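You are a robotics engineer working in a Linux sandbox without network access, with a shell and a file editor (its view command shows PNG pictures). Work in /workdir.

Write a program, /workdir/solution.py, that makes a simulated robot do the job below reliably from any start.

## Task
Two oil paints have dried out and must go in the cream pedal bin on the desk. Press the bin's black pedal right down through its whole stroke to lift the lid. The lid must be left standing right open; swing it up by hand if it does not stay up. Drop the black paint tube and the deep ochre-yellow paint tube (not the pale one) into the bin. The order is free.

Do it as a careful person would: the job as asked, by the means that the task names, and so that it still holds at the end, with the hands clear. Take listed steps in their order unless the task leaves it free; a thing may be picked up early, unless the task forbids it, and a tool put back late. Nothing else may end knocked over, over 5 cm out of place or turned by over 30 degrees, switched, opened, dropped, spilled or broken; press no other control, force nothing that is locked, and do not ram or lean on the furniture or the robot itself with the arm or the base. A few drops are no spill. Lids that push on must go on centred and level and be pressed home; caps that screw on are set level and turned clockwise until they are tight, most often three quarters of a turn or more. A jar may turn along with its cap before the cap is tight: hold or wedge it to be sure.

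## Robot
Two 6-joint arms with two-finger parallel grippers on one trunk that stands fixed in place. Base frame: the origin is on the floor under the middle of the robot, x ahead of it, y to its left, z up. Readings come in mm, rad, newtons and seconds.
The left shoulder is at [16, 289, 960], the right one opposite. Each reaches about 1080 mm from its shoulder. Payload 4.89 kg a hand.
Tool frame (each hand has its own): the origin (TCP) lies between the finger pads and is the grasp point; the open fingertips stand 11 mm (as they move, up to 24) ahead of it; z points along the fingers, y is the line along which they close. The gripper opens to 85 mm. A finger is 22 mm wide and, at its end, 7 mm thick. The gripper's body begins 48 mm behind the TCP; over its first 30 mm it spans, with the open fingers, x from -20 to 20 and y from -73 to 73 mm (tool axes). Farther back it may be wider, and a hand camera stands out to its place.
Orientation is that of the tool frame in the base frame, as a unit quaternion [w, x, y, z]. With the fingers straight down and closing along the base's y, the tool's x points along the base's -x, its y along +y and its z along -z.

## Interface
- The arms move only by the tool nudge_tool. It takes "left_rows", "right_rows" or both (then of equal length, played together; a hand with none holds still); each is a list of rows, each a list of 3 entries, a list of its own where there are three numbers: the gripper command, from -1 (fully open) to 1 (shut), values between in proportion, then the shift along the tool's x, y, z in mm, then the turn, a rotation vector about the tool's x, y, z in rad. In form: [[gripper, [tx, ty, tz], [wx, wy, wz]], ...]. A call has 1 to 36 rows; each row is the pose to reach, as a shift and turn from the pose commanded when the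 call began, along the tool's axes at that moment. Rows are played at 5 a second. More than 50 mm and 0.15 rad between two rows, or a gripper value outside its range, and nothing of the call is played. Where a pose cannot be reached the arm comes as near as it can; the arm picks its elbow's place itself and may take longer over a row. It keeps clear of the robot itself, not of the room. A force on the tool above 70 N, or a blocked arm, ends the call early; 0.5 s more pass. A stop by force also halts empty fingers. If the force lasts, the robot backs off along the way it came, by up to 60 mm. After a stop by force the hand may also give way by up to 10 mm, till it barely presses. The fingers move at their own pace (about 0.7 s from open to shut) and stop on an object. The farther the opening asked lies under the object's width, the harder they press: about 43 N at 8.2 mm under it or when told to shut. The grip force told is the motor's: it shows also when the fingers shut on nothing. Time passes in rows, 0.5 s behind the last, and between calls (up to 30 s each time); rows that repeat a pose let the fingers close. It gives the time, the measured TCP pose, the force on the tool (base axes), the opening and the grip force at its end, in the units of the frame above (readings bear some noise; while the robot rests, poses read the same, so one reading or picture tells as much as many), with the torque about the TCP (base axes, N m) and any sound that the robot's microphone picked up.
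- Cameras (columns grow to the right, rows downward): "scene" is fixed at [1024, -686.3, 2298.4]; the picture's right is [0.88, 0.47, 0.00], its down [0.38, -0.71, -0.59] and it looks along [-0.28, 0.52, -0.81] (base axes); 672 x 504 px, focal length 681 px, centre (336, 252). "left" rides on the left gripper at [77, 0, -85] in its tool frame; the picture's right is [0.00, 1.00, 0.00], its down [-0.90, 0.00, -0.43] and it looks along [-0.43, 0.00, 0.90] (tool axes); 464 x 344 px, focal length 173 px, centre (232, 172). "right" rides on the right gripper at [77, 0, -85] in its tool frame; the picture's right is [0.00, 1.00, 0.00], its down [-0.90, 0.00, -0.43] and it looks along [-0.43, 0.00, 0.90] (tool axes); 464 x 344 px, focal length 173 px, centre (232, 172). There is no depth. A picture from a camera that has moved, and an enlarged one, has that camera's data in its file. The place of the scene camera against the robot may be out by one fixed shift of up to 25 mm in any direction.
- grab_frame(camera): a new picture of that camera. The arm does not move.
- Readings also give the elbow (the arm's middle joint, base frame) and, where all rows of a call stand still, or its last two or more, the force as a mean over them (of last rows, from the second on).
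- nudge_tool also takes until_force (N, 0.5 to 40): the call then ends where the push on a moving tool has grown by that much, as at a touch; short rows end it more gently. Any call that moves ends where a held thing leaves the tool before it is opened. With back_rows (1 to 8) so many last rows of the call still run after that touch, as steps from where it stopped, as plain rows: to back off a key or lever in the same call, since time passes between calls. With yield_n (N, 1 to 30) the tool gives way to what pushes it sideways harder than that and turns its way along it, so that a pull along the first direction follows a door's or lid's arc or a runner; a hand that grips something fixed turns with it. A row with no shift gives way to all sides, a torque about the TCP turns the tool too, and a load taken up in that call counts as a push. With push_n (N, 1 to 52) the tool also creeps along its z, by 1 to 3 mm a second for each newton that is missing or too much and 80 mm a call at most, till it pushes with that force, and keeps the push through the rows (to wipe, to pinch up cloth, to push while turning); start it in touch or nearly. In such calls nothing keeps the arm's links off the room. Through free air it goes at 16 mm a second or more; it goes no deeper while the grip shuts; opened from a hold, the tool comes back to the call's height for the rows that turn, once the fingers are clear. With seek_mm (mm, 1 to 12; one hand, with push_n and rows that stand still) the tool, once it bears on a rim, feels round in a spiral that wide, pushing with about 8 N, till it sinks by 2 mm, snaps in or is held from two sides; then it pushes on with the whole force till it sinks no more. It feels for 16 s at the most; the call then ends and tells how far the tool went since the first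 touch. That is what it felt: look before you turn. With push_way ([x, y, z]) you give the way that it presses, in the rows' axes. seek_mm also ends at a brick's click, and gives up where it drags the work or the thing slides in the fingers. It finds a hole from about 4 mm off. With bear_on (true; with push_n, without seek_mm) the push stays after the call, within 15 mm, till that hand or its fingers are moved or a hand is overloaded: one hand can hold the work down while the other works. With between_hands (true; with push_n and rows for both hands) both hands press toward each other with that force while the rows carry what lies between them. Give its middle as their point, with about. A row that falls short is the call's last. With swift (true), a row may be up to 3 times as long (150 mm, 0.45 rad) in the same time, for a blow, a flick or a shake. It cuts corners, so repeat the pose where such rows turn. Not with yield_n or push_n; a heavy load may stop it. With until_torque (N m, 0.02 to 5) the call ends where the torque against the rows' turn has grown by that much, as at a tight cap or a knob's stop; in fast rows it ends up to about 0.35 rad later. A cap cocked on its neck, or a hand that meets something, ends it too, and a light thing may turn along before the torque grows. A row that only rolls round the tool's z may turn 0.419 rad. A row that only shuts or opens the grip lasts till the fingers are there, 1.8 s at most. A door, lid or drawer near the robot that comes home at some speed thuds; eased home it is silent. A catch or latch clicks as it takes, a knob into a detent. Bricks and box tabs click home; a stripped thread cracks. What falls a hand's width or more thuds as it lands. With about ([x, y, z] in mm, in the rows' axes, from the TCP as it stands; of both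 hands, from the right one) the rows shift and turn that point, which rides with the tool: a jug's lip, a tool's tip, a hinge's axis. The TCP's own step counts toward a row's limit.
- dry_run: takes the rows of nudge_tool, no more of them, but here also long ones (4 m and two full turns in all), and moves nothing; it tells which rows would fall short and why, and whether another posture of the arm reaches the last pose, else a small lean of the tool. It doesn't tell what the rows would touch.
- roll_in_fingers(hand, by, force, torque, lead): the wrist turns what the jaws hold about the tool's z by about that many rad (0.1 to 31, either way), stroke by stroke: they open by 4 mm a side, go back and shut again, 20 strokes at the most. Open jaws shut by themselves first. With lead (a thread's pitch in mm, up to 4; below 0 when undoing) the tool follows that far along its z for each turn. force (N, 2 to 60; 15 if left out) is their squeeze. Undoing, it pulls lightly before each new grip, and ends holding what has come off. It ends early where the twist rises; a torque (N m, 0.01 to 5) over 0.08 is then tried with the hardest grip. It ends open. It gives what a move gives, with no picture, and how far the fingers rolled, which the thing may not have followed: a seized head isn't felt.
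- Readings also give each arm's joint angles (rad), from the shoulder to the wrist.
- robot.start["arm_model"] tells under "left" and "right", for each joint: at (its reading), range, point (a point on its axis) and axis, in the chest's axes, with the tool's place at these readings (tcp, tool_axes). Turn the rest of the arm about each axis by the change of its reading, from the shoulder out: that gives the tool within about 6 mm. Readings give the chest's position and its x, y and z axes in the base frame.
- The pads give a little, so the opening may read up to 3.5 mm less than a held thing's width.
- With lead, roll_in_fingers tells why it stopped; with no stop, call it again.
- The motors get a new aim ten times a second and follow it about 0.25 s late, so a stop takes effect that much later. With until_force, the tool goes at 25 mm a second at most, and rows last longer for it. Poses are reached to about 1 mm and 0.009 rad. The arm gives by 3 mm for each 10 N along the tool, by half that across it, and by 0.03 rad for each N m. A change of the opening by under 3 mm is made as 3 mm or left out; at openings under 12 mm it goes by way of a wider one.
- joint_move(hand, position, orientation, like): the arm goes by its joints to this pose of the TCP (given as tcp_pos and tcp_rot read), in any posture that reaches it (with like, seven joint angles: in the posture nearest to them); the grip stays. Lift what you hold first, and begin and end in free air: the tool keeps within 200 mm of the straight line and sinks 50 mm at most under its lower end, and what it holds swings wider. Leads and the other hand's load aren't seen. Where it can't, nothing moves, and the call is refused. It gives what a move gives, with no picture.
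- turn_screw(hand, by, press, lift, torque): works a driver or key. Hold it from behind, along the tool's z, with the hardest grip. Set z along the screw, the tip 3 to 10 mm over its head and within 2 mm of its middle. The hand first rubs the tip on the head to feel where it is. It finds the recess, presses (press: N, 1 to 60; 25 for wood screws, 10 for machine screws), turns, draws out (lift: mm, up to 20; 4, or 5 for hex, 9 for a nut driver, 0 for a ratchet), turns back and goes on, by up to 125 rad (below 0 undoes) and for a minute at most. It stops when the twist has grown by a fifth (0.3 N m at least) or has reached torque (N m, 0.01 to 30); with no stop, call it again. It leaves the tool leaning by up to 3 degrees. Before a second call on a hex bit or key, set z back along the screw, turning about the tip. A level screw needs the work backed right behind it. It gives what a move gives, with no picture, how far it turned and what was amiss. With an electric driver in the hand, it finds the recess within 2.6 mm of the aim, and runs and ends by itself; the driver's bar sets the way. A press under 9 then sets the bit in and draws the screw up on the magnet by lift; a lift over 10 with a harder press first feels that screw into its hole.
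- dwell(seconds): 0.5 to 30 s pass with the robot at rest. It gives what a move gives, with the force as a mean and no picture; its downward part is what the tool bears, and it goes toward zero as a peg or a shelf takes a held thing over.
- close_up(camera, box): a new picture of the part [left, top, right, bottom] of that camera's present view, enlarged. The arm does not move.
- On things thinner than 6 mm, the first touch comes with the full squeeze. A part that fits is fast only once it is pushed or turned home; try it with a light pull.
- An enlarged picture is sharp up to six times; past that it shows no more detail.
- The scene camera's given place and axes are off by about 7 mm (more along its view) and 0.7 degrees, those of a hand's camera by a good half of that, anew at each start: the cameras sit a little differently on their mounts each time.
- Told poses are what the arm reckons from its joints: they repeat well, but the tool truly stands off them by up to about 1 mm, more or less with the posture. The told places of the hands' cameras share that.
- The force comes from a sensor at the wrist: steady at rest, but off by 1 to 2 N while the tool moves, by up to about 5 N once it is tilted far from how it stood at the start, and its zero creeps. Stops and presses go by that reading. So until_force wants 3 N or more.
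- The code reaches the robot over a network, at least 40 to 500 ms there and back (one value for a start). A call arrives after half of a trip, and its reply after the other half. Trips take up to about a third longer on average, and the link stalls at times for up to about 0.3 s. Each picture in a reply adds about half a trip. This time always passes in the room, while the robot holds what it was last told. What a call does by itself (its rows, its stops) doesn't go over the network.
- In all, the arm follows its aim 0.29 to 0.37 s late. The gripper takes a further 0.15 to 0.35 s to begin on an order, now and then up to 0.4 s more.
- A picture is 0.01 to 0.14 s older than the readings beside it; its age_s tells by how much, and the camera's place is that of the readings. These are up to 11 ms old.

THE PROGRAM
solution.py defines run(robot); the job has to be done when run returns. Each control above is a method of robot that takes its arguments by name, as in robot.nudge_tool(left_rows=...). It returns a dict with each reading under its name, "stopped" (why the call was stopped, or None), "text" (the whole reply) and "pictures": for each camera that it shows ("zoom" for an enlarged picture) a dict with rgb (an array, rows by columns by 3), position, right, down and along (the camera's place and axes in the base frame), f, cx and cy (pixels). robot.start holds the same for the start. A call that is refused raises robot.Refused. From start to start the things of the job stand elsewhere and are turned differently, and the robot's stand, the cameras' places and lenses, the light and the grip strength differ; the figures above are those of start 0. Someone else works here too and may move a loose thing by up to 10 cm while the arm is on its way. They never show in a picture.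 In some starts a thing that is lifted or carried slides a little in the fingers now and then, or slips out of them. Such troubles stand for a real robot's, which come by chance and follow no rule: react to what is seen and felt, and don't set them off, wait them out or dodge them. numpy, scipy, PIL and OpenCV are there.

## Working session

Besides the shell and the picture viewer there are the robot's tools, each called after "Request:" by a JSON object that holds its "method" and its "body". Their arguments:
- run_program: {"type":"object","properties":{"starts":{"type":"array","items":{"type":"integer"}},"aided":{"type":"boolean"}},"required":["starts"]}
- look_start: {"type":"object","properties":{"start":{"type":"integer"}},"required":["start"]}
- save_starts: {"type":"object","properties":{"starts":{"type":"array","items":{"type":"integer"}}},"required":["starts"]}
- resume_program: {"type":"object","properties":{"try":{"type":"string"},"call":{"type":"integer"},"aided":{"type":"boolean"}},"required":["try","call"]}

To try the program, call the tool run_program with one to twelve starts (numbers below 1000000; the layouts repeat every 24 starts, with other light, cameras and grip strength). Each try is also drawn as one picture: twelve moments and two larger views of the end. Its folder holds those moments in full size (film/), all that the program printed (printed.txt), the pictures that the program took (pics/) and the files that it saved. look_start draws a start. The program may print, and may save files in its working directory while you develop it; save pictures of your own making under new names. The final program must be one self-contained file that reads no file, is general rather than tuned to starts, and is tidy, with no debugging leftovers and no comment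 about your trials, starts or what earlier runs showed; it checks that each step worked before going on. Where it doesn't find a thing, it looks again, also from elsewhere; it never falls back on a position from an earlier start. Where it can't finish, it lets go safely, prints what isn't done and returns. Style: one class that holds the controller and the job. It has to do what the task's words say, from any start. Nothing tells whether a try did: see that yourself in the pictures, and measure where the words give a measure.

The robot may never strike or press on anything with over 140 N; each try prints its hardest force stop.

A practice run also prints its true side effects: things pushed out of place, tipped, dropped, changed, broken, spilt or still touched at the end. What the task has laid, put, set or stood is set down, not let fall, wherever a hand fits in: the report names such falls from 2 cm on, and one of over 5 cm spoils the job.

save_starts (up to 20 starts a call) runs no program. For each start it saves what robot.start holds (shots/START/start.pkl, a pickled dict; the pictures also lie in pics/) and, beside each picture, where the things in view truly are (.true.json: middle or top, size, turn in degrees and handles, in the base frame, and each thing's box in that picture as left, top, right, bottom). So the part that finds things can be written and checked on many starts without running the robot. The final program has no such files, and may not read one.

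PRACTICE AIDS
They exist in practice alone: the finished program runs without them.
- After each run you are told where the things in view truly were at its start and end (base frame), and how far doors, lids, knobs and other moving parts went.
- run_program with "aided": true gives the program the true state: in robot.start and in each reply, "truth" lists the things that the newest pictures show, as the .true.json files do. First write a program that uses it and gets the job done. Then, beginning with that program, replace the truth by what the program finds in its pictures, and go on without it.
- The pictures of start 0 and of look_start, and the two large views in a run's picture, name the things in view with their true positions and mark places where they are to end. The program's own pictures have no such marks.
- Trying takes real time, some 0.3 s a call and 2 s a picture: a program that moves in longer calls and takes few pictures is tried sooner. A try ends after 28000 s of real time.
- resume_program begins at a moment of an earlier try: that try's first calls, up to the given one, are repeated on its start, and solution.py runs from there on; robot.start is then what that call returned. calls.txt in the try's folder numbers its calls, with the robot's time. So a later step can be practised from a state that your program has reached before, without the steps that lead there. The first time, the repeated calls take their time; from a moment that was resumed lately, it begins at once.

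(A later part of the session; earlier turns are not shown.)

View /workdir/runs/019_start1002/film.png

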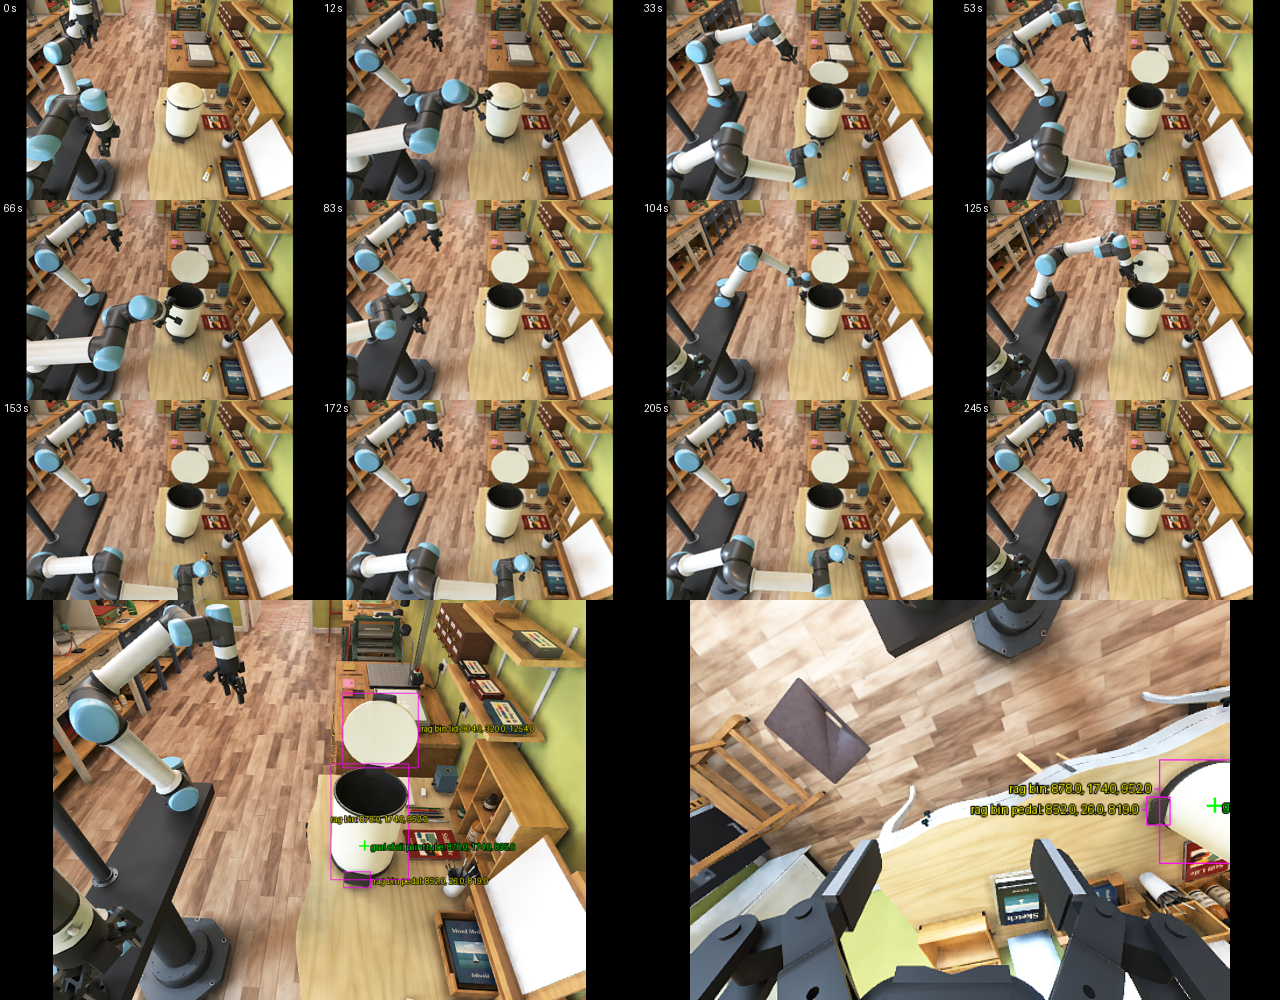

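View /workdir/runs/019_start1008/film.png

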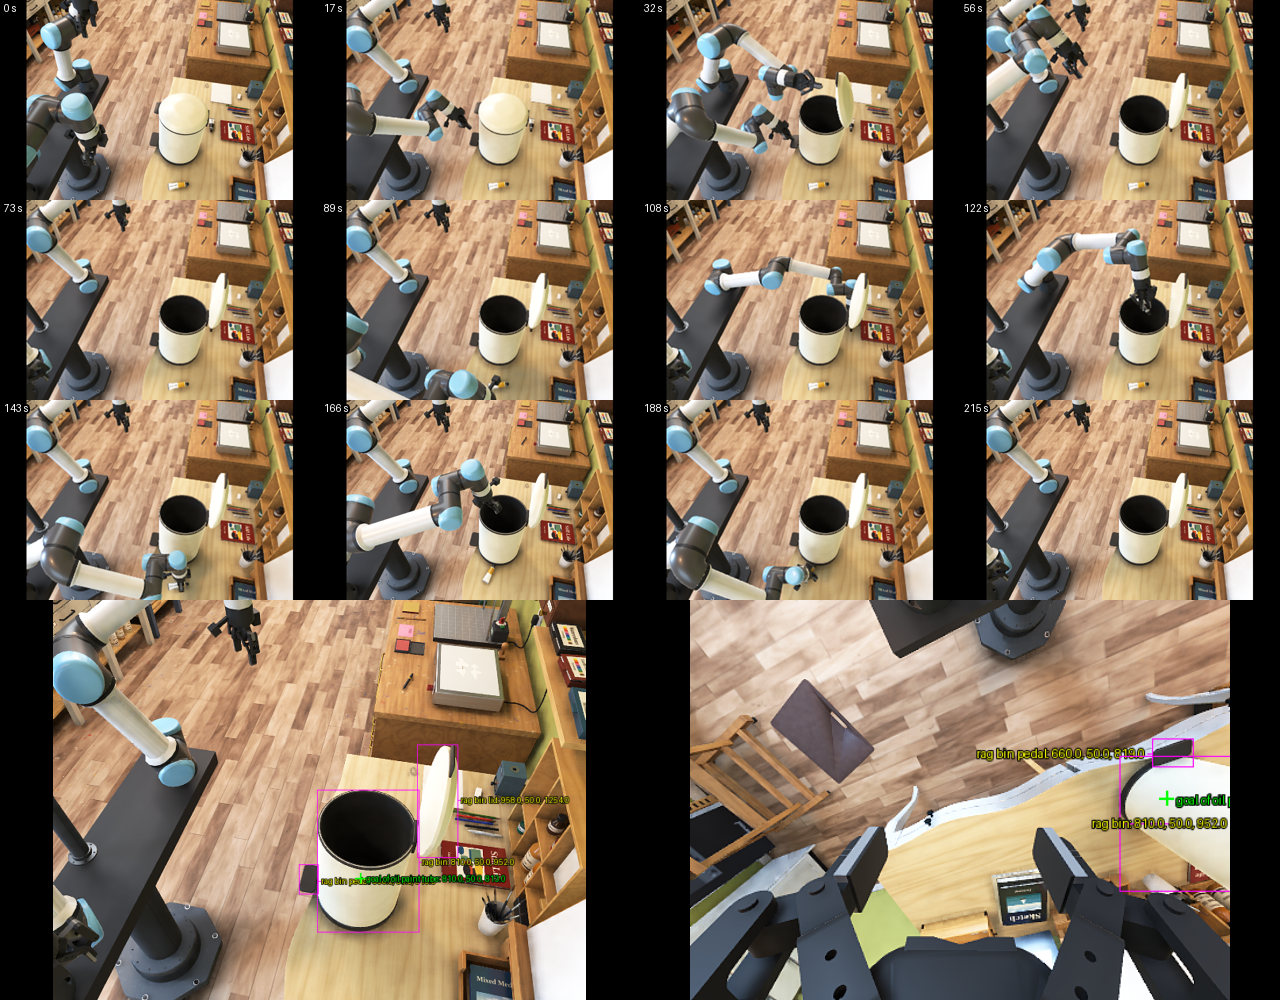

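```bash
cd /workdir && cat runs/019_start1002/calls.txt | cut -c1-220 | sed -n 25,95p; ls runs/019_start1002 runs/019_start1002/pics | head -80
```

```text
25 77.5 s nudge_tool
26 77.8 s grab_frame
27 80.1 s nudge_tool
28 80.5 s grab_frame
29 82.8 s nudge_tool
30 83.2 s grab_frame
31 87.0 s nudge_tool
32 90.3 s nudge_tool
33 90.7 s grab_frame
34 93.8 s nudge_tool
35 94.3 s grab_frame
36 96.9 s nudge_tool
37 99.5 s nudge_tool
38 101.5 s nudge_tool
39 103.9 s nudge_tool
40 106.3 s nudge_tool
41 114.2 s nudge_tool
42 114.6 s grab_frame
43 116.9 s nudge_tool
44 121.7 s nudge_tool
45 123.2 s nudge_tool
46 123.7 s grab_frame
47 124.3 s close_up
48 124.8 s grab_frame
49 129.7 s nudge_tool
50 130.1 s grab_frame
51 135.6 s nudge_tool
52 139.9 s nudge_tool
53 145.1 s nudge_tool
54 145.5 s grab_frame
55 148.1 s nudge_tool
56 150.9 s nudge_tool
57 152.8 s nudge_tool
58 154.7 s nudge_tool
59 156.7 s nudge_tool
60 158.7 s nudge_tool
61 160.1 s nudge_tool
62 162.0 s nudge_tool
63 163.4 s nudge_tool
64 165.6 s nudge_tool
65 171.7 s nudge_tool
66 176.4 s nudge_tool
67 178.8 s nudge_tool
68 179.2 s grab_frame
69 181.2 s grab_frame
70 185.8 s nudge_tool
71 186.1 s grab_frame
72 190.1 s nudge_tool
73 190.5 s grab_frame
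74 193.2 s nudge_tool
75 195.8 s nudge_tool
76 197.7 s nudge_tool
77 199.9 s nudge_tool
78 202.2 s nudge_tool
79 205.2 s nudge_tool
80 211.3 s nudge_tool
81 211.7 s grab_frame
82 213.9 s nudge_tool
83 219.4 s nudge_tool
84 224.4 s nudge_tool
85 227.7 s nudge_tool
86 228.1 s grab_frame
87 228.6 s close_up
88 233.7 s nudge_tool
89 237.2 s nudge_tool
90 240.7 s nudge_tool
91 241.0 s grab_frame
92 244.8 s nudge_tool
runs/019_start1002:
calls.txt
film
film.png
pics
printed.txt
solution.py

runs/019_start1002/pics:
000_left.json
000_left.png
000_right.json
000_right.png
000_scene.json
000_scene.png
001_scene.json
001_scene.png
005_right.json
005_right.png
009_right.json
009_right.png
029_right.json
029_right.png
031_scene.json
031_scene.png
034_right.json
034_right.png
036_right.json
036_right.png
039_right.json
039_right.png
042_right.json
042_right.png
046_left.json
046_left.png
048_left.json
048_left.png
058_left.json
058_left.png
063_left.json
063_left.png
064_zoom.json
064_zoom.png
065_scene.json
065_scene.png
067_left.json
067_left.png
073_right.json
073_right.png
090_right.json
090_right.png
091_scene.json
091_scene.png
093_right.json
093_right.png
095_right.json
095_right.png
105_right.json
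105_right.png
111_left.json
111_left.png
112_zoom.json
112_zoom.png
117_right.json
117_right.png
```

```bash
cd /workdir && python - <<'E'
from PIL import Image
d='runs/019_start1002/pics/'
fs=['065_scene.png','073_right.png','090_right.png','091_scene.png','093_right.png','095_right.png']
W,H=600,450
im=Image.new('RGB',(W*3,H*2))
for i,f in enumerate(fs):
    im.paste(Image.open(d+f).resize((W,H)),((i%3)*W,(i//3)*H))
im.save('dev/v1002.png')
E
cat dev/p5_job.py
```

```text
    # ---------------------------------------------------------------- opening the bin

    def choose_hands(self):
        """The strokes for the pedal and for the lid; of the same hand if no pair can reach."""
        presses = [stroke for stroke in map(self.plan_press, HANDS) if stroke]
        require(len(presses) > 0, "the pedal is out of reach")
        pairs = [(press, self.plan_swing(OTHER[press.hand], False, press.joints[[0, -1]]))
                 for press in presses]
        pairs = [pair for pair in pairs if pair[1]] or [(cheapest(presses), self.choose_tab())]
        return min(pairs, key=lambda pair: pair[0].cost + pair[1].cost)

    def choose_tab(self):
        swings = (self.plan_swing(hand, True) for hand in HANDS)
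        return require(cheapest(swings), "the lid is out of reach")

    def press_pedal(self, press):
        """Aims at the pedal from close by, presses it until it meets its stop, and holds it."""
        hand = self.begin(press, 0.0)
        places = self.bin.place + grid(span(60, 3), span(60, 3), [0.0])
        seen, fit = locate_pedal(self.look(hand), places, self.bin.turn)
        require(fit > PEDAL_NEAR and level_distance(seen.place, self.bin.place) < 25,
                "the pedal is not where it was")
        over, top = forward(hand, press.joints[1:3])[0] + seen.place - self.bin.place
        self.bin = seen
        require(self.shift(hand, over - self.pose(hand)[0], 18), "the way to the pedal is blocked")
        self.press, idle = press, self.force(hand)[2]
        self.shift(hand, top - PEDAL_STROKE * UP - self.pose(hand)[0], 4, until_force=35)
        sunk = top[2] - self.pose(hand)[0][2]
        for _ in range(20):
            self.shift(hand, -2.5 * UP, 2.5)
            before, sunk = sunk, top[2] - self.pose(hand)[0][2]
            stalled = sunk > PEDAL_STROKE - 5 and sunk - before < 0.7
            if stalled or sunk > PEDAL_STROKE + 6 or self.force(hand)[2] - idle > 44:
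                break
        require(abs(sunk - PEDAL_STROKE) < 6, "the pedal did not go down to its stop")
        self.lid = max(self.lid, LID_BY_PEDAL)
        self.pedal_pressed = True

    def release_pedal(self, step):
        """Takes the other hand from under the lid, then lets the pedal rise by step a row."""
        press, self.press = self.press, None
        self.park(OTHER[press.hand])
        self.shift(press.hand, (PEDAL_STROKE + 12) * UP, step)
        self.lid = LID_OPEN if self.lid_swung else 0.0
        self.follow(press.hand, press.joints[:1])

    def push_lid(self, swing):
        """Swings the lid up to its stop, from the first pose of the stroke, and leaves it."""
        hand = swing.hand
        tcps, passed = forward(hand, swing.joints)[0], 0
        for _ in range(4):
            self.play(hand, swing.joints[passed + 1:], 0.3, until_force=8)
            passed = np.linalg.norm(tcps - self.pose(hand)[0], axis=1).argmin()
            self.lid_swung = passed >= len(tcps) - 2
            if self.lid_swung:
                break
        self.lid = LID_OPEN
        self.shift(hand, 60 * heading(self.bin.turn), 15)

    def open_bin(self):
        """Lifts the lid with the pedal and swings it on by hand, unless that is seen to be done."""
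        self.survey_bin()
        if self.lid_swung:
            return
        press, swing = self.choose_hands()
        self.press_pedal(press)
        if swing.hand != press.hand:
            swing = self.plan_swing(swing.hand, False, [self.joints(press.hand)])
        if swing and swing.hand != press.hand:
            self.opening[swing.hand] = 0.0
            self.travel(swing.hand, swing.joints[0])
            self.push_lid(swing)
            self.release_pedal(4)
        else:
            self.release_pedal(1.2)
            swing = self.choose_tab()
            self.begin(swing, 0.0)
            self.push_lid(swing)
        self.survey_bin()
        require(self.lid_swung, "the lid does not stand right open")

    # ---------------------------------------------------------------- the tubes

    def holds(self, hand):
        return self.readings[hand + "_finger_force"] > 3 and self.readings[hand + "_opening"] > 8

    def squeeze(self, hand):
        """Shuts the fingers bit by bit until they hold a tube, which a hard grip would crush."""
        for opening in np.arange(TUBE_WIDTH + 1, 8, -3.1):
            self.grip(hand, opening)
            if self.readings[hand + "_finger_force"] > TUBE_SQUEEZE:
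                return True
        return False

    def let_go(self):
        hand, self.grasp = self.grasp.hand, None
        self.load[hand] = NO_BALLS
        self.grip(hand, TUBE_OPENING)

    def choose_grasp(self, tube):
        """The best grasp of a tube among those from which the hand can take it to the bin."""
        options = []
        for grasp in filter(None, (self.plan_grasp(hand, tube) for hand in HANDS)):
            load = tube_balls(tube, *forward(grasp.hand, grasp.joints[-1])[:2])
            drop = self.plan_drop(grasp.hand, load, grasp.joints[0])
            if drop:
                options.append(grasp._replace(cost=grasp.cost + drop.cost / 2))
        return require(cheapest(options), "the tube is out of reach")

    def pick_up(self, colour):
        """Finds a tube, looks again from just above it, grips it and lifts it."""
        tube = require(self.find_tube(colour), f"the {colour} tube is not in sight")
        for _ in range(4):
            hand = self.begin(self.choose_grasp(tube), TUBE_OPENING)
            tubes = self.spot_tubes(self.look(hand), colour, tube.place, (130, 130), TUBE_SEEN)
            before, tube = tube, require(likeliest(tubes), f"the {colour} tube is lost from sight")
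            if level_distance(tube.place, before.place) < 25:
                break
        self.hints[colour].append(tube._replace(score=1))
        grasp = require(self.plan_grasp(hand, tube), "the tube is out of reach")
        self.travel(hand, grasp.joints[1])
        self.play(hand, grasp.joints[2:], 0.15, until_force=6)
        short = self.pose(hand)[0][2] - forward(hand, grasp.joints[2])[0][2]
        require(short < 9, f"the fingers met something beside the {colour} tube")
        self.load[hand], self.grasp = tube_balls(tube, *self.pose(hand)), grasp
        require(self.squeeze(hand), f"the fingers missed the {colour} tube")
        self.follow(hand, grasp.joints[1::-1], 0.5)

    def drop_in(self):
        """Carries the held tube to the bin, keeping it over the desk, and lets it fall in."""
        hand = self.grasp.hand
        start = self.pose(hand)[0]
        across = heading(bearing(self.bin.place - start) + np.pi / 2)
        drop = require(self.plan_drop(hand, self.load[hand]), "the bin's mouth is out of reach")
        self.travel(hand, drop.joints[0], 0.7, lambda tcps: ((tcps - start) @ across / 80) ** 2)
        require(self.holds(hand), "the tube has slipped from the fingers")
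        require(not mouth_share(self.look(hand), self.bin.place) < 0.8,
                "the bin's mouth is not below the tube")
        self.let_go()

    def discard(self, colour):
        """Gets a tube into the bin, unless it has already fallen in."""
        if not (colour in self.carried and self.lies_in_bin(colour)):
            self.pick_up(colour)
            self.carried.add(colour)
            self.drop_in()
            require(self.lies_in_bin(colour), f"the {colour} tube is not seen in the bin")
        del self.hints[colour]

    # ---------------------------------------------------------------- the whole job

    def free_hands(self):
        """Lays a held tube back on the desk, and raises a hand from the desk or the pedal."""
        if self.press:
            self.release_pedal(1.2)
        if self.grasp and self.holds(self.grasp.hand):
            hand, joints = self.grasp.hand, self.grasp.joints
            if self.pose(hand)[0][2] > DESK_Z + 60:
                self.travel(hand, joints[1], 0.7)
            self.play(hand, joints[2:], 0.15, until_force=4)
        if self.grasp:
            self.let_go()
        for hand in HANDS:
            tcp, axes = self.pose(hand)
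            if tcp[2] < DESK_Z + 110:
                self.shift(hand, 60 * UP - 20 * axes[:, 2], 3)

    def withdraw(self):
        for hand in HANDS:
            self.park(hand)

    def attempt(self, step, *arguments):
        """Tries a step several times, each time with free hands, and tells whether it worked."""
        for _ in range(ATTEMPTS):
            try:
                if self.troubled:
                    self.free_hands()
                    if step == self.discard:
                        self.open_bin()
                step(*arguments)
                self.troubled = False
                return True
            except (RuntimeError, self.robot.Refused) as trouble:
                print(f"Trouble: {trouble}.")
                self.troubled = True
        return False

    def run(self):
        lid_open = self.attempt(self.open_bin)
        if lid_open:
            for colour in COLOURS:
                self.attempt(self.discard, colour)
            lid_open = self.attempt(self.open_bin)
        clear = self.attempt(self.withdraw)
        checks = {"the pedal is not pressed down": self.pedal_pressed,
                  "the lid is not seen to stand open": lid_open,
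                  "the black tube is not seen in the bin": "black" not in self.hints,
                  "the ochre tube is not seen in the bin": "ochre" not in self.hints,
                  "the hands are not drawn back": clear}
        undone = [text for text, done in checks.items() if not done]
        print("Not done: " + "; ".join(undone) + "." if undone else "The job is done.")


def run(robot):
    PaintDisposal(robot).run()
```

View /workdir/dev/v1002.png

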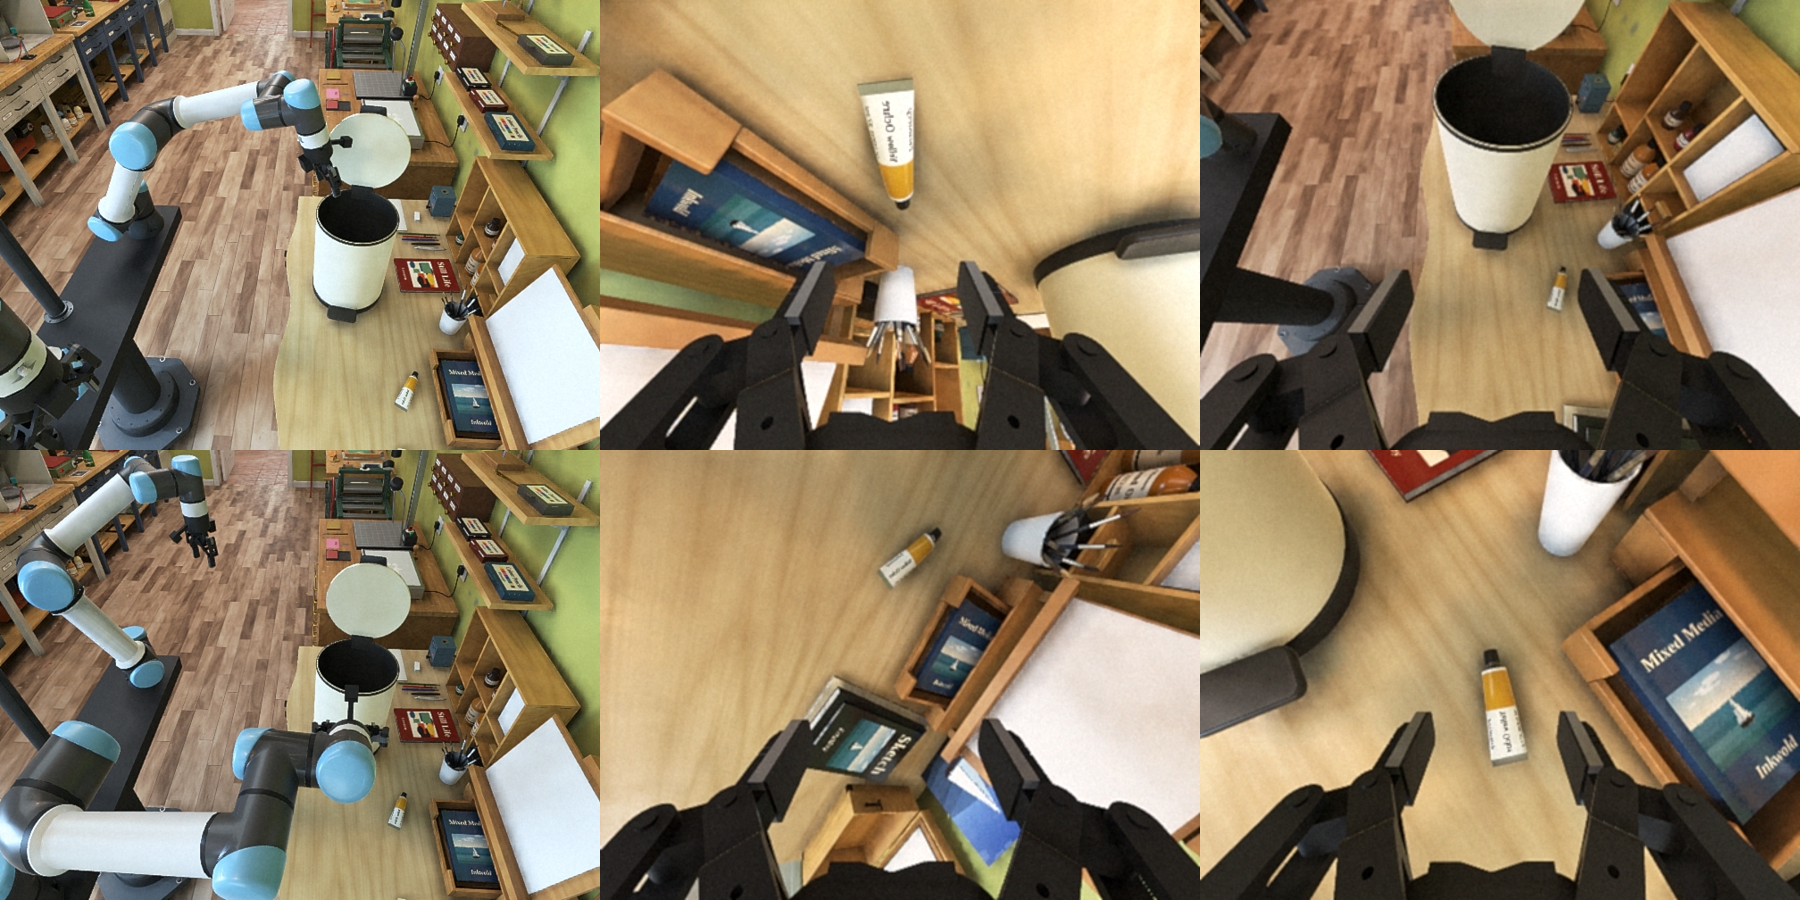

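Request:
{"method": "run_program", "body": {"starts": [1012,1013,1014,1015,1016,1017,1018,1019,1020,1021,1022,1023]}}

```text
start 1012: the program ran to its end; ended at 173 s after 68 calls; force stops 0; side effects: none; picture: runs/020_start1012/film.png
truly, at the start (base frame, mm): rag bin pedal middle [753.0, -16.0, 819.0], turned to -0.0 degrees (shut 0.0, open 6.0); rag bin lid middle [824.0, 115.0, 1143.0], turned to -0.0 degrees (shut 0.0, open 94.0); oil paint tube middle [928.0, 357.0, 792.0], turned 176.0 degrees; rag bin middle [825.0, 116.0, 952.0], turned -28.0 degrees; oil paint tube middle [819.0, -127.0, 792.0], turned 70.0 degrees
truly, at the end (base frame, mm): rag bin pedal middle [753.0, -16.0, 819.0], turned to -0.0 degrees (shut 0.0, open 6.0); rag bin lid middle [896.0, 246.0, 1254.0], turned to 94.0 degrees (shut 0.0, open 94.0); oil paint tube middle [811.0, 58.0, 814.0], turned -49.0 degrees; rag bin middle [825.0, 116.0, 952.0], turned -29.0 degrees; oil paint tube middle [809.0, 136.0, 816.0], turned 44.0 degrees
truly, parts that move: rag bin pedal turns from 0 (shut) to 6 (open) degrees: -0 at the start, -0 to 6.5 on the way, -0 at the end; rag bin lid turns from 0 (shut) to 94 (open) degrees: -0 at the start, -0 to 94 on the way, 94 at the end; desk second upper drawer slides from 0 (shut) to 336 (open) mm: 0 at the start, 0 to 0 on the way, 0 at the end; desk second lower drawer slides from 0 (shut) to 336 (open) mm: 0 at the start, 0 to 0 on the way, 0 at the end; desk first upper drawer slides from 0 (shut) to 336 (open) mm: 0 at the start, 0 to 0 on the way, 0 at the end; table easel drawer slides from 0 (shut) to 120 (open) mm: 110 at the start, 110 to 110 on the way, 110 at the end; desk first lower drawer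 slides from 0 (shut) to 336 (open) mm: 0 at the start, 0 to 0 on the way, 0 at the end
The job is done.

start 1013: the program ran to its end; ended at 135 s after 58 calls; force stops 0; side effects: none; picture: runs/020_start1013/film.png
truly, at the start (base frame, mm): rag bin pedal middle [656.0, -49.0, 819.0], turned to -0.0 degrees (shut 0.0, open 6.0); rag bin lid middle [798.0, -6.0, 1143.0], turned to -0.0 degrees (shut 0.0, open 94.0); oil paint tube middle [857.0, 255.0, 792.0], turned -17.0 degrees; rag bin middle [799.0, -5.0, 952.0], turned -73.0 degrees; oil paint tube middle [990.0, -194.0, 792.0], turned 87.0 degrees
truly, at the end (base frame, mm): rag bin pedal middle [656.0, -50.0, 819.0], turned to -0.0 degrees (shut 0.0, open 6.0); rag bin lid middle [941.0, 38.0, 1254.0], turned to 94.0 degrees (shut 0.0, open 94.0); oil paint tube middle [812.0, -3.0, 816.0], turned -50.0 degrees; rag bin middle [799.0, -6.0, 952.0], turned -73.0 degrees; oil paint tube middle [823.0, -78.0, 816.0], turned 21.0 degrees
truly, parts that move: rag bin pedal turns from 0 (shut) to 6 (open) degrees: -0 at the start, -0 to 6.5 on the way, -0 at the end; rag bin lid turns from 0 (shut) to 94 (open) degrees: -0 at the start, -0 to 94 on the way, 94 at the end; desk first upper drawer slides from 0 (shut) to 336 (open) mm: 0 at the start, 0 to 0 on the way, 0 at the end; desk first lower drawer slides from 0 (shut) to 336 (open) mm: 0 at the start, 0 to 0 on the way, 0 at the end; table easel drawer slides from 0 (shut) to 120 (open) mm: 110 at the start, 110 to 110 on the way, 110 at the end
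The job is done.

start 1014: the program ran to its end; ended at 236 s after 102 calls; force stops 0; side effects: none; picture: runs/020_start1014/film.png
truly, at the start (base frame, mm): rag bin pedal middle [780.0, 15.0, 819.0], turned to -0.0 degrees (shut 0.0, open 6.0); rag bin lid middle [828.0, -126.0, 1143.0], turned to -0.0 degrees (shut 0.0, open 94.0); oil paint tube middle [668.0, 169.0, 792.0], turned 21.0 degrees; rag bin middle [828.0, -127.0, 952.0], turned -161.0 degrees; oil paint tube middle [953.0, -437.0, 792.0], turned -2.0 degrees
truly, at the end (base frame, mm): rag bin pedal middle [779.0, 14.0, 819.0], turned to -0.0 degrees (shut 0.0, open 6.0); rag bin lid middle [876.0, -268.0, 1254.0], turned to 94.0 degrees (shut 0.0, open 94.0); oil paint tube middle [861.0, -155.0, 816.0], turned -43.0 degrees; rag bin middle [828.0, -128.0, 952.0], turned -161.0 degrees; oil paint tube middle [770.0, -123.0, 816.0], turned -60.0 degrees
truly, parts that move: rag bin pedal turns from 0 (shut) to 6 (open) degrees: -0 at the start, -0 to 6.5 on the way, -0 at the end; rag bin lid turns from 0 (shut) to 94 (open) degrees: -0 at the start, -0 to 94 on the way, 94 at the end; desk first upper drawer slides from 0 (shut) to 336 (open) mm: 0 at the start, 0 to 0 on the way, 0 at the end; desk first lower drawer slides from 0 (shut) to 336 (open) mm: 0 at the start, 0 to 0 on the way, 0 at the end; table easel drawer slides from 0 (shut) to 120 (open) mm: 110 at the start, 110 to 110 on the way, 110 at the end; desk second lower drawer slides from 0 (shut) to 336 (open) mm: 0 at the start, 0 to 0 on the way, 0 at the end
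Trouble: the right arm was stopped (stopped in row 5 (right hand): the held thing left the tool; the commanded pose is now the measured one).
Trouble: the right arm was stopped (stopped in row 5 (right hand): the held thing left the tool; the commanded pose is now the measured one).
The job is done.

start 1015: the program ran to its end; ended at 299 s after 130 calls; force stops 0; side effects: none; picture: runs/020_start1015/film.png
truly, at the start (base frame, mm): rag bin pedal middle [703.0, 149.0, 819.0], turned to -0.0 degrees (shut 0.0, open 6.0); rag bin lid middle [834.0, 78.0, 1143.0], turned to -0.0 degrees (shut 0.0, open 94.0); oil paint tube middle [1036.0, 368.0, 792.0], turned 27.0 degrees; rag bin middle [835.0, 78.0, 952.0], turned -118.0 degrees; oil paint tube middle [925.0, -239.0, 792.0], turned 120.0 degrees
truly, at the end (base frame, mm): rag bin pedal middle [703.0, 149.0, 819.0], turned to -0.0 degrees (shut 0.0, open 6.0); rag bin lid middle [965.0, 8.0, 1254.0], turned to 94.0 degrees (shut 0.0, open 94.0); oil paint tube middle [839.0, 90.0, 816.0], turned -31.0 degrees; rag bin middle [835.0, 78.0, 952.0], turned -118.0 degrees; oil paint tube middle [838.0, 134.0, 831.0], turned -135.0 degrees
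truly, parts that move: rag bin pedal turns from 0 (shut) to 6 (open) degrees: -0 at the start, -0 to 6.5 on the way, -0 at the end; rag bin lid turns from 0 (shut) to 94 (open) degrees: -0 at the start, -0 to 94 on the way, 94 at the end; desk first upper drawer slides from 0 (shut) to 336 (open) mm: 0 at the start, 0 to 0 on the way, 0 at the end; desk first lower drawer slides from 0 (shut) to 336 (open) mm: 0 at the start, 0 to 0 on the way, 0 at the end; table easel drawer slides from 0 (shut) to 120 (open) mm: 110 at the start, 110 to 110 on the way, 110 at the end; desk second upper drawer slides from 0 (shut) to 336 (open) mm: 0 at the start, 0 to 0 on the way, 0 at the end; desk second lower drawer slides from 0 (shut) to 336 (open) mm: 0 at the start, 0 to 0 on the way, 0 at the end
Trouble: the right arm was stopped (stopped in row 6 (right hand): the held thing left the tool; the commanded pose is now the measured one).
Trouble: the right arm was stopped (stopped in row 7 (right hand): the held thing left the tool; the commanded pose is now the measured one).
Trouble: the right arm was stopped (stopped in row 7 (right hand): the held thing left the tool; the commanded pose is now the measured one).
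Trouble: the right arm was stopped (stopped in row 10 (right hand): the held thing left the tool; the commanded pose is now the measured one).
The job is done.

start 1016: the program ran to its end; ended at 148 s after 60 calls; force stops 0; side effects: none; picture: runs/020_start1016/film.png
truly, at the start (base frame, mm): rag bin pedal middle [593.0, 175.0, 819.0], turned to -0.0 degrees (shut 0.0, open 6.0); rag bin lid middle [741.0, 193.0, 1143.0], turned to -0.0 degrees (shut 0.0, open 94.0); oil paint tube middle [730.0, 542.0, 792.0], turned 128.0 degrees; rag bin middle [742.0, 193.0, 952.0], turned -83.0 degrees; oil paint tube middle [978.0, 138.0, 792.0], turned 53.0 degrees
truly, at the end (base frame, mm): rag bin pedal middle [593.0, 176.0, 819.0], turned to -0.0 degrees (shut 0.0, open 6.0); rag bin lid middle [889.0, 210.0, 1254.0], turned to 94.0 degrees (shut 0.0, open 94.0); oil paint tube middle [744.0, 209.0, 816.0], turned 41.0 degrees; rag bin middle [742.0, 193.0, 952.0], turned -83.0 degrees; oil paint tube middle [787.0, 265.0, 818.0], turned -32.0 degrees
truly, parts that move: rag bin pedal turns from 0 (shut) to 6 (open) degrees: -0 at the start, -0 to 6.5 on the way, -0 at the end; rag bin lid turns from 0 (shut) to 94 (open) degrees: -0 at the start, -0 to 94 on the way, 94 at the end; desk first upper drawer slides from 0 (shut) to 336 (open) mm: 0 at the start, 0 to 0 on the way, 0 at the end; desk first lower drawer slides from 0 (shut) to 336 (open) mm: 0 at the start, 0 to 0 on the way, 0 at the end; table easel drawer slides from 0 (shut) to 120 (open) mm: 110 at the start, 110 to 110 on the way, 110 at the end
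The job is done.

start 1017: the program ran to its end; ended at 172 s after 66 calls; force stops 0; side effects: none; picture: runs/020_start1017/film.png
truly, at the start (base frame, mm): rag bin pedal middle [458.0, 662.0, 819.0], turned to -0.0 degrees (shut 0.0, open 6.0); rag bin lid middle [604.0, 634.0, 1143.0], turned to -0.0 degrees (shut 0.0, open 94.0); oil paint tube middle [394.0, 751.0, 792.0], turned -147.0 degrees; rag bin middle [605.0, 634.0, 952.0], turned -101.0 degrees; oil paint tube middle [986.0, 325.0, 792.0], turned 128.0 degrees
truly, at the end (base frame, mm): rag bin pedal middle [458.0, 662.0, 819.0], turned to -0.0 degrees (shut 0.0, open 6.0); rag bin lid middle [751.0, 605.0, 1254.0], turned to 94.0 degrees (shut 0.0, open 94.0); oil paint tube middle [582.0, 579.0, 816.0], turned 105.0 degrees; rag bin middle [605.0, 634.0, 952.0], turned -101.0 degrees; oil paint tube middle [632.0, 680.0, 818.0], turned -112.0 degrees
truly, parts that move: rag bin pedal turns from 0 (shut) to 6 (open) degrees: -0 at the start, -0 to 6.5 on the way, -0 at the end; rag bin lid turns from 0 (shut) to 94 (open) degrees: -0 at the start, -0 to 94 on the way, 94 at the end; desk first upper drawer slides from 0 (shut) to 336 (open) mm: 0 at the start, 0 to 0 on the way, 0 at the end; desk first lower drawer slides from 0 (shut) to 336 (open) mm: 0 at the start, 0 to 0 on the way, 0 at the end; desk second upper drawer slides from 0 (shut) to 336 (open) mm: 0 at the start, 0 to 0 on the way, 0 at the end; desk second lower drawer slides from 0 (shut) to 336 (open) mm: 0 at the start, 0 to 0 on the way, 0 at the end; pochade box clasp turns from 0 (shut) to 90 (open) degrees: -0 at the start, -0 to -0 on the way, -0 at the end; table easel drawer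 slides from 0 (shut) to 120 (open) mm: 110 at the start, 110 to 110 on the way, 110 at the end
Trouble: the fingers met something beside the black tube.
The job is done.

start 1018: the program ran to its end; ended at 163 s after 67 calls; force stops 0; side effects: none; picture: runs/020_start1018/film.png
truly, at the start (base frame, mm): rag bin pedal middle [736.0, -27.0, 819.0], turned to -0.0 degrees (shut 0.0, open 6.0); rag bin lid middle [808.0, 103.0, 1143.0], turned to -0.0 degrees (shut 0.0, open 94.0); oil paint tube middle [828.0, 501.0, 792.0], turned 166.0 degrees; rag bin middle [809.0, 104.0, 952.0], turned -29.0 degrees; oil paint tube middle [779.0, -337.0, 792.0], turned -123.0 degrees
truly, at the end (base frame, mm): rag bin pedal middle [736.0, -27.0, 819.0], turned to -0.0 degrees (shut 0.0, open 6.0); rag bin lid middle [881.0, 233.0, 1254.0], turned to 94.0 degrees (shut 0.0, open 94.0); oil paint tube middle [773.0, 113.0, 816.0], turned -12.0 degrees; rag bin middle [809.0, 104.0, 952.0], turned -29.0 degrees; oil paint tube middle [851.0, 136.0, 810.0], turned 143.0 degrees
truly, parts that move: rag bin pedal turns from 0 (shut) to 6 (open) degrees: -0 at the start, -0 to 6.5 on the way, -0 at the end; rag bin lid turns from 0 (shut) to 94 (open) degrees: -0 at the start, -0 to 94 on the way, 94 at the end; desk first upper drawer slides from 0 (shut) to 336 (open) mm: 0 at the start, 0 to 0 on the way, 0 at the end; desk first lower drawer slides from 0 (shut) to 336 (open) mm: 0 at the start, 0 to 0 on the way, 0 at the end; sharpener shavings tray slides from 0 (shut) to 50 (open) mm: 0 at the start, 0 to 0 on the way, 0 at the end; desk second upper drawer slides from 0 (shut) to 336 (open) mm: 0 at the start, 0 to 0 on the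 way, 0 at the end; desk second lower drawer slides from 0 (shut) to 336 (open) mm: 0 at the start, 0 to 0 on the way, 0 at the end; table easel drawer slides from 0 (shut) to 120 (open) mm: 110 at the start, 110 to 110 on the way, 110 at the end
The job is done.

start 1019: the program ran to its end; ended at 161 s after 64 calls; force stops 0; side effects: none; picture: runs/020_start1019/film.png
truly, at the start (base frame, mm): rag bin pedal middle [759.0, 54.0, 819.0], turned to -0.0 degrees (shut 0.0, open 6.0); rag bin lid middle [906.0, 32.0, 1143.0], turned to -0.0 degrees (shut 0.0, open 94.0); oil paint tube middle [762.0, 311.0, 792.0], turned -84.0 degrees; rag bin middle [907.0, 32.0, 952.0], turned -99.0 degrees; oil paint tube middle [998.0, -275.0, 792.0], turned 137.0 degrees
truly, at the end (base frame, mm): rag bin pedal middle [760.0, 56.0, 819.0], turned to -0.0 degrees (shut 0.0, open 6.0); rag bin lid middle [1054.0, 9.0, 1254.0], turned to 94.0 degrees (shut 0.0, open 94.0); oil paint tube middle [941.0, 34.0, 816.0], turned -62.0 degrees; rag bin middle [908.0, 33.0, 952.0], turned -99.0 degrees; oil paint tube middle [982.0, 102.0, 861.0], turned -12.0 degrees
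truly, parts that move: rag bin pedal turns from 0 (shut) to 6 (open) degrees: -0 at the start, -0 to 6.5 on the way, -0 at the end; rag bin lid turns from 0 (shut) to 94 (open) degrees: -0 at the start, -0 to 94 on the way, 94 at the end; desk first upper drawer slides from 0 (shut) to 336 (open) mm: 0 at the start, 0 to 0 on the way, 0 at the end; desk first lower drawer slides from 0 (shut) to 336 (open) mm: 0 at the start, 0 to 0 on the way, 0 at the end; sharpener shavings tray slides from 0 (shut) to 50 (open) mm: 0 at the start, 0 to 0 on the way, 0 at the end; desk second upper drawer slides from 0 (shut) to 336 (open) mm: 0 at the start, 0 to 0 on the way, 0 at the end; desk second lower drawer slides from 0 (shut) to 336 (open) mm: 0 at the start, 0 to 0 on the way, 0 at the end
The job is done.

start 1020: the program ran to its end; ended at 147 s after 63 calls; force stops 0; side effects: none; picture: runs/020_start1020/film.png
truly, at the start (base frame, mm): rag bin pedal middle [664.0, 209.0, 819.0], turned to -0.0 degrees (shut 0.0, open 6.0); rag bin lid middle [808.0, 249.0, 1143.0], turned to -0.0 degrees (shut 0.0, open 94.0); oil paint tube middle [839.0, 525.0, 792.0], turned 100.0 degrees; rag bin middle [809.0, 249.0, 952.0], turned -75.0 degrees; oil paint tube middle [908.0, -199.0, 792.0], turned -134.0 degrees
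truly, at the end (base frame, mm): rag bin pedal middle [664.0, 210.0, 819.0], turned to -0.0 degrees (shut 0.0, open 6.0); rag bin lid middle [952.0, 288.0, 1254.0], turned to 94.0 degrees (shut 0.0, open 94.0); oil paint tube middle [826.0, 257.0, 816.0], turned -47.0 degrees; rag bin middle [809.0, 249.0, 952.0], turned -75.0 degrees; oil paint tube middle [819.0, 317.0, 819.0], turned -152.0 degrees
truly, parts that move: rag bin pedal turns from 0 (shut) to 6 (open) degrees: -0 at the start, -0 to 6.5 on the way, -0 at the end; rag bin lid turns from 0 (shut) to 94 (open) degrees: -0 at the start, -0 to 94 on the way, 94 at the end; desk first upper drawer slides from 0 (shut) to 336 (open) mm: 0 at the start, 0 to 0 on the way, 0 at the end; desk first lower drawer slides from 0 (shut) to 336 (open) mm: 0 at the start, 0 to 0 on the way, 0 at the end; table easel drawer slides from 0 (shut) to 120 (open) mm: 110 at the start, 110 to 110 on the way, 110 at the end; desk second upper drawer slides from 0 (shut) to 336 (open) mm: 0 at the start, 0 to 0 on the way, 0 at the end
The job is done.

start 1021: the program ran to its end; ended at 146 s after 61 calls; force stops 0; side effects: none; picture: runs/020_start1021/film.png
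truly, at the start (base frame, mm): rag bin pedal middle [723.0, -128.0, 819.0], turned to -0.0 degrees (shut 0.0, open 6.0); rag bin lid middle [824.0, -19.0, 1143.0], turned to -0.0 degrees (shut 0.0, open 94.0); oil paint tube middle [829.0, 354.0, 792.0], turned 167.0 degrees; rag bin middle [825.0, -18.0, 952.0], turned -43.0 degrees; oil paint tube middle [759.0, -297.0, 792.0], turned 157.0 degrees
truly, at the end (base frame, mm): rag bin pedal middle [724.0, -129.0, 819.0], turned to -0.0 degrees (shut 0.0, open 6.0); rag bin lid middle [926.0, 90.0, 1254.0], turned to 94.0 degrees (shut 0.0, open 94.0); oil paint tube middle [816.0, -24.0, 816.0], turned 129.0 degrees; rag bin middle [825.0, -19.0, 952.0], turned -43.0 degrees; oil paint tube middle [902.0, 50.0, 861.0], turned 27.0 degrees
truly, parts that move: rag bin pedal turns from 0 (shut) to 6 (open) degrees: -0 at the start, -0 to 6.5 on the way, -0 at the end; rag bin lid turns from 0 (shut) to 94 (open) degrees: -0 at the start, -0 to 94 on the way, 94 at the end; desk first upper drawer slides from 0 (shut) to 336 (open) mm: 0 at the start, 0 to 0 on the way, 0 at the end; desk first lower drawer slides from 0 (shut) to 336 (open) mm: 0 at the start, 0 to 0 on the way, 0 at the end; sharpener shavings tray slides from 0 (shut) to 50 (open) mm: 0 at the start, 0 to 0 on the way, 0 at the end; desk second upper drawer slides from 0 (shut) to 336 (open) mm: 0 at the start, 0 to 0 on the way, 0 at the end; desk second lower drawer slides from 0 (shut) to 336 (open) mm: 0 at the start, 0 to 0 on the way, 0 at the end; table easel drawer slides from 0 (shut) to 120 (open) mm: 110 at the start, 110 to 110 on the way, 110 at the end
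The job is done.

start 1022: the program ran to its end; ended at 207 s after 79 calls; force stops 0; side effects: none; picture: runs/020_start1022/film.png
truly, at the start (base frame, mm): rag bin pedal middle [769.0, -23.0, 819.0], turned to -0.0 degrees (shut 0.0, open 6.0); rag bin lid middle [800.0, -168.0, 1143.0], turned to -0.0 degrees (shut 0.0, open 94.0); oil paint tube middle [781.0, 224.0, 792.0], turned -137.0 degrees; rag bin middle [800.0, -169.0, 952.0], turned -168.0 degrees; oil paint tube middle [804.0, -514.0, 792.0], turned -100.0 degrees
truly, at the end (base frame, mm): rag bin pedal middle [769.0, -23.0, 819.0], turned to -0.0 degrees (shut 0.0, open 6.0); rag bin lid middle [831.0, -314.0, 1254.0], turned to 94.0 degrees (shut 0.0, open 94.0); oil paint tube middle [802.0, -174.0, 816.0], turned -27.0 degrees; rag bin middle [800.0, -169.0, 952.0], turned -168.0 degrees; oil paint tube middle [843.0, -229.0, 818.0], turned 25.0 degrees
truly, parts that move: rag bin pedal turns from 0 (shut) to 6 (open) degrees: -0 at the start, -0 to 6.5 on the way, -0 at the end; rag bin lid turns from 0 (shut) to 94 (open) degrees: -0 at the start, -0 to 94 on the way, 94 at the end; desk first upper drawer slides from 0 (shut) to 336 (open) mm: 0 at the start, 0 to 0 on the way, 0 at the end; desk first lower drawer slides from 0 (shut) to 336 (open) mm: 0 at the start, 0 to 0 on the way, 0 at the end; table easel drawer slides from 0 (shut) to 120 (open) mm: 110 at the start, 110 to 110 on the way, 110 at the end
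Trouble: the fingers missed the black tube.
The job is done.

start 1023: the program ran to its end; ended at 253 s after 104 calls; force stops 0; side effects: none; picture: runs/020_start1023/film.png
truly, at the start (base frame, mm): rag bin pedal middle [697.0, -92.0, 819.0], turned to -0.0 degrees (shut 0.0, open 6.0); rag bin lid middle [808.0, 7.0, 1143.0], turned to -0.0 degrees (shut 0.0, open 94.0); oil paint tube middle [837.0, 398.0, 792.0], turned -33.0 degrees; rag bin middle [809.0, 8.0, 952.0], turned -48.0 degrees; oil paint tube middle [782.0, -214.0, 792.0], turned 14.0 degrees
truly, at the end (base frame, mm): rag bin pedal middle [697.0, -92.0, 819.0], turned to -0.0 degrees (shut 0.0, open 6.0); rag bin lid middle [920.0, 106.0, 1254.0], turned to 94.0 degrees (shut 0.0, open 94.0); oil paint tube middle [883.0, 5.0, 810.0], turned -117.0 degrees; rag bin middle [809.0, 8.0, 952.0], turned -48.0 degrees; oil paint tube middle [822.0, -46.0, 816.0], turned -49.0 degrees
truly, parts that move: rag bin pedal turns from 0 (shut) to 6 (open) degrees: -0 at the start, -0 to 6.5 on the way, -0 at the end; rag bin lid turns from 0 (shut) to 94 (open) degrees: -0 at the start, -0 to 94 on the way, 94 at the end; desk first upper drawer slides from 0 (shut) to 336 (open) mm: 0 at the start, 0 to 0 on the way, 0 at the end; desk first lower drawer slides from 0 (shut) to 336 (open) mm: 0 at the start, 0 to 0 on the way, 0 at the end; desk second upper drawer slides from 0 (shut) to 336 (open) mm: 0 at the start, 0 to 0 on the way, 0 at the end; desk second lower drawer slides from 0 (shut) to 336 (open) mm: 0 at the start, 0 to 0 on the way, 0 at the end; table easel drawer slides from 0 (shut) to 120 (open) mm: 110 at the start, 110 to 110 on the way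, 110 at the end
Trouble: the left arm was stopped (stopped in row 7 (left hand): the held thing left the tool; the commanded pose is now the measured one).
Trouble: the left arm was stopped (stopped in row 8 (left hand): the held thing left the tool; the commanded pose is now the measured one).
The job is done.
```

```bash
cd /workdir && ls runs/020_start1019/pics | grep zoom.png; ls runs/020_start1021/pics | grep zoom.png; ls runs/020_start1015/pics | grep png | tr '\n' ' '; python - <<'E'
from PIL import Image
import glob
fs=sorted(glob.glob('runs/020_start1019/pics/*zoom.png'))+sorted(glob.glob('runs/020_start1021/pics/*zoom.png'))
print(fs)
W,H=450,450
im=Image.new('RGB',(W*len(fs),H))
for i,f in enumerate(fs):
    p=Image.open(f); p.thumbnail((W,H)); im.paste(p,(i*W,0))
im.save('dev/vzoom.png')
E
```

```text
055_zoom.png
080_zoom.png
052_zoom.png
076_zoom.png
000_left.png 000_right.png 000_scene.png 001_scene.png 005_left.png 010_right.png 029_left.png 030_scene.png 033_left.png 035_left.png 045_left.png 050_left.png 051_zoom.png 052_scene.png 054_left.png 060_right.png 073_left.png 074_scene.png 078_right.png 080_right.png 092_left.png 093_scene.png 096_right.png 099_right.png 111_left.png 112_scene.png 115_right.png 117_right.png 130_left.png 133_left.png 134_zoom.png 135_scene.png 137_left.png 141_right.png 150_right.png 154_right.png 155_zoom.png 159_left.png ['runs/020_start1019/pics/055_zoom.png', 'runs/020_start1019/pics/080_zoom.png', 'runs/020_start1021/pics/052_zoom.png', 'runs/020_start1021/pics/076_zoom.png']
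```

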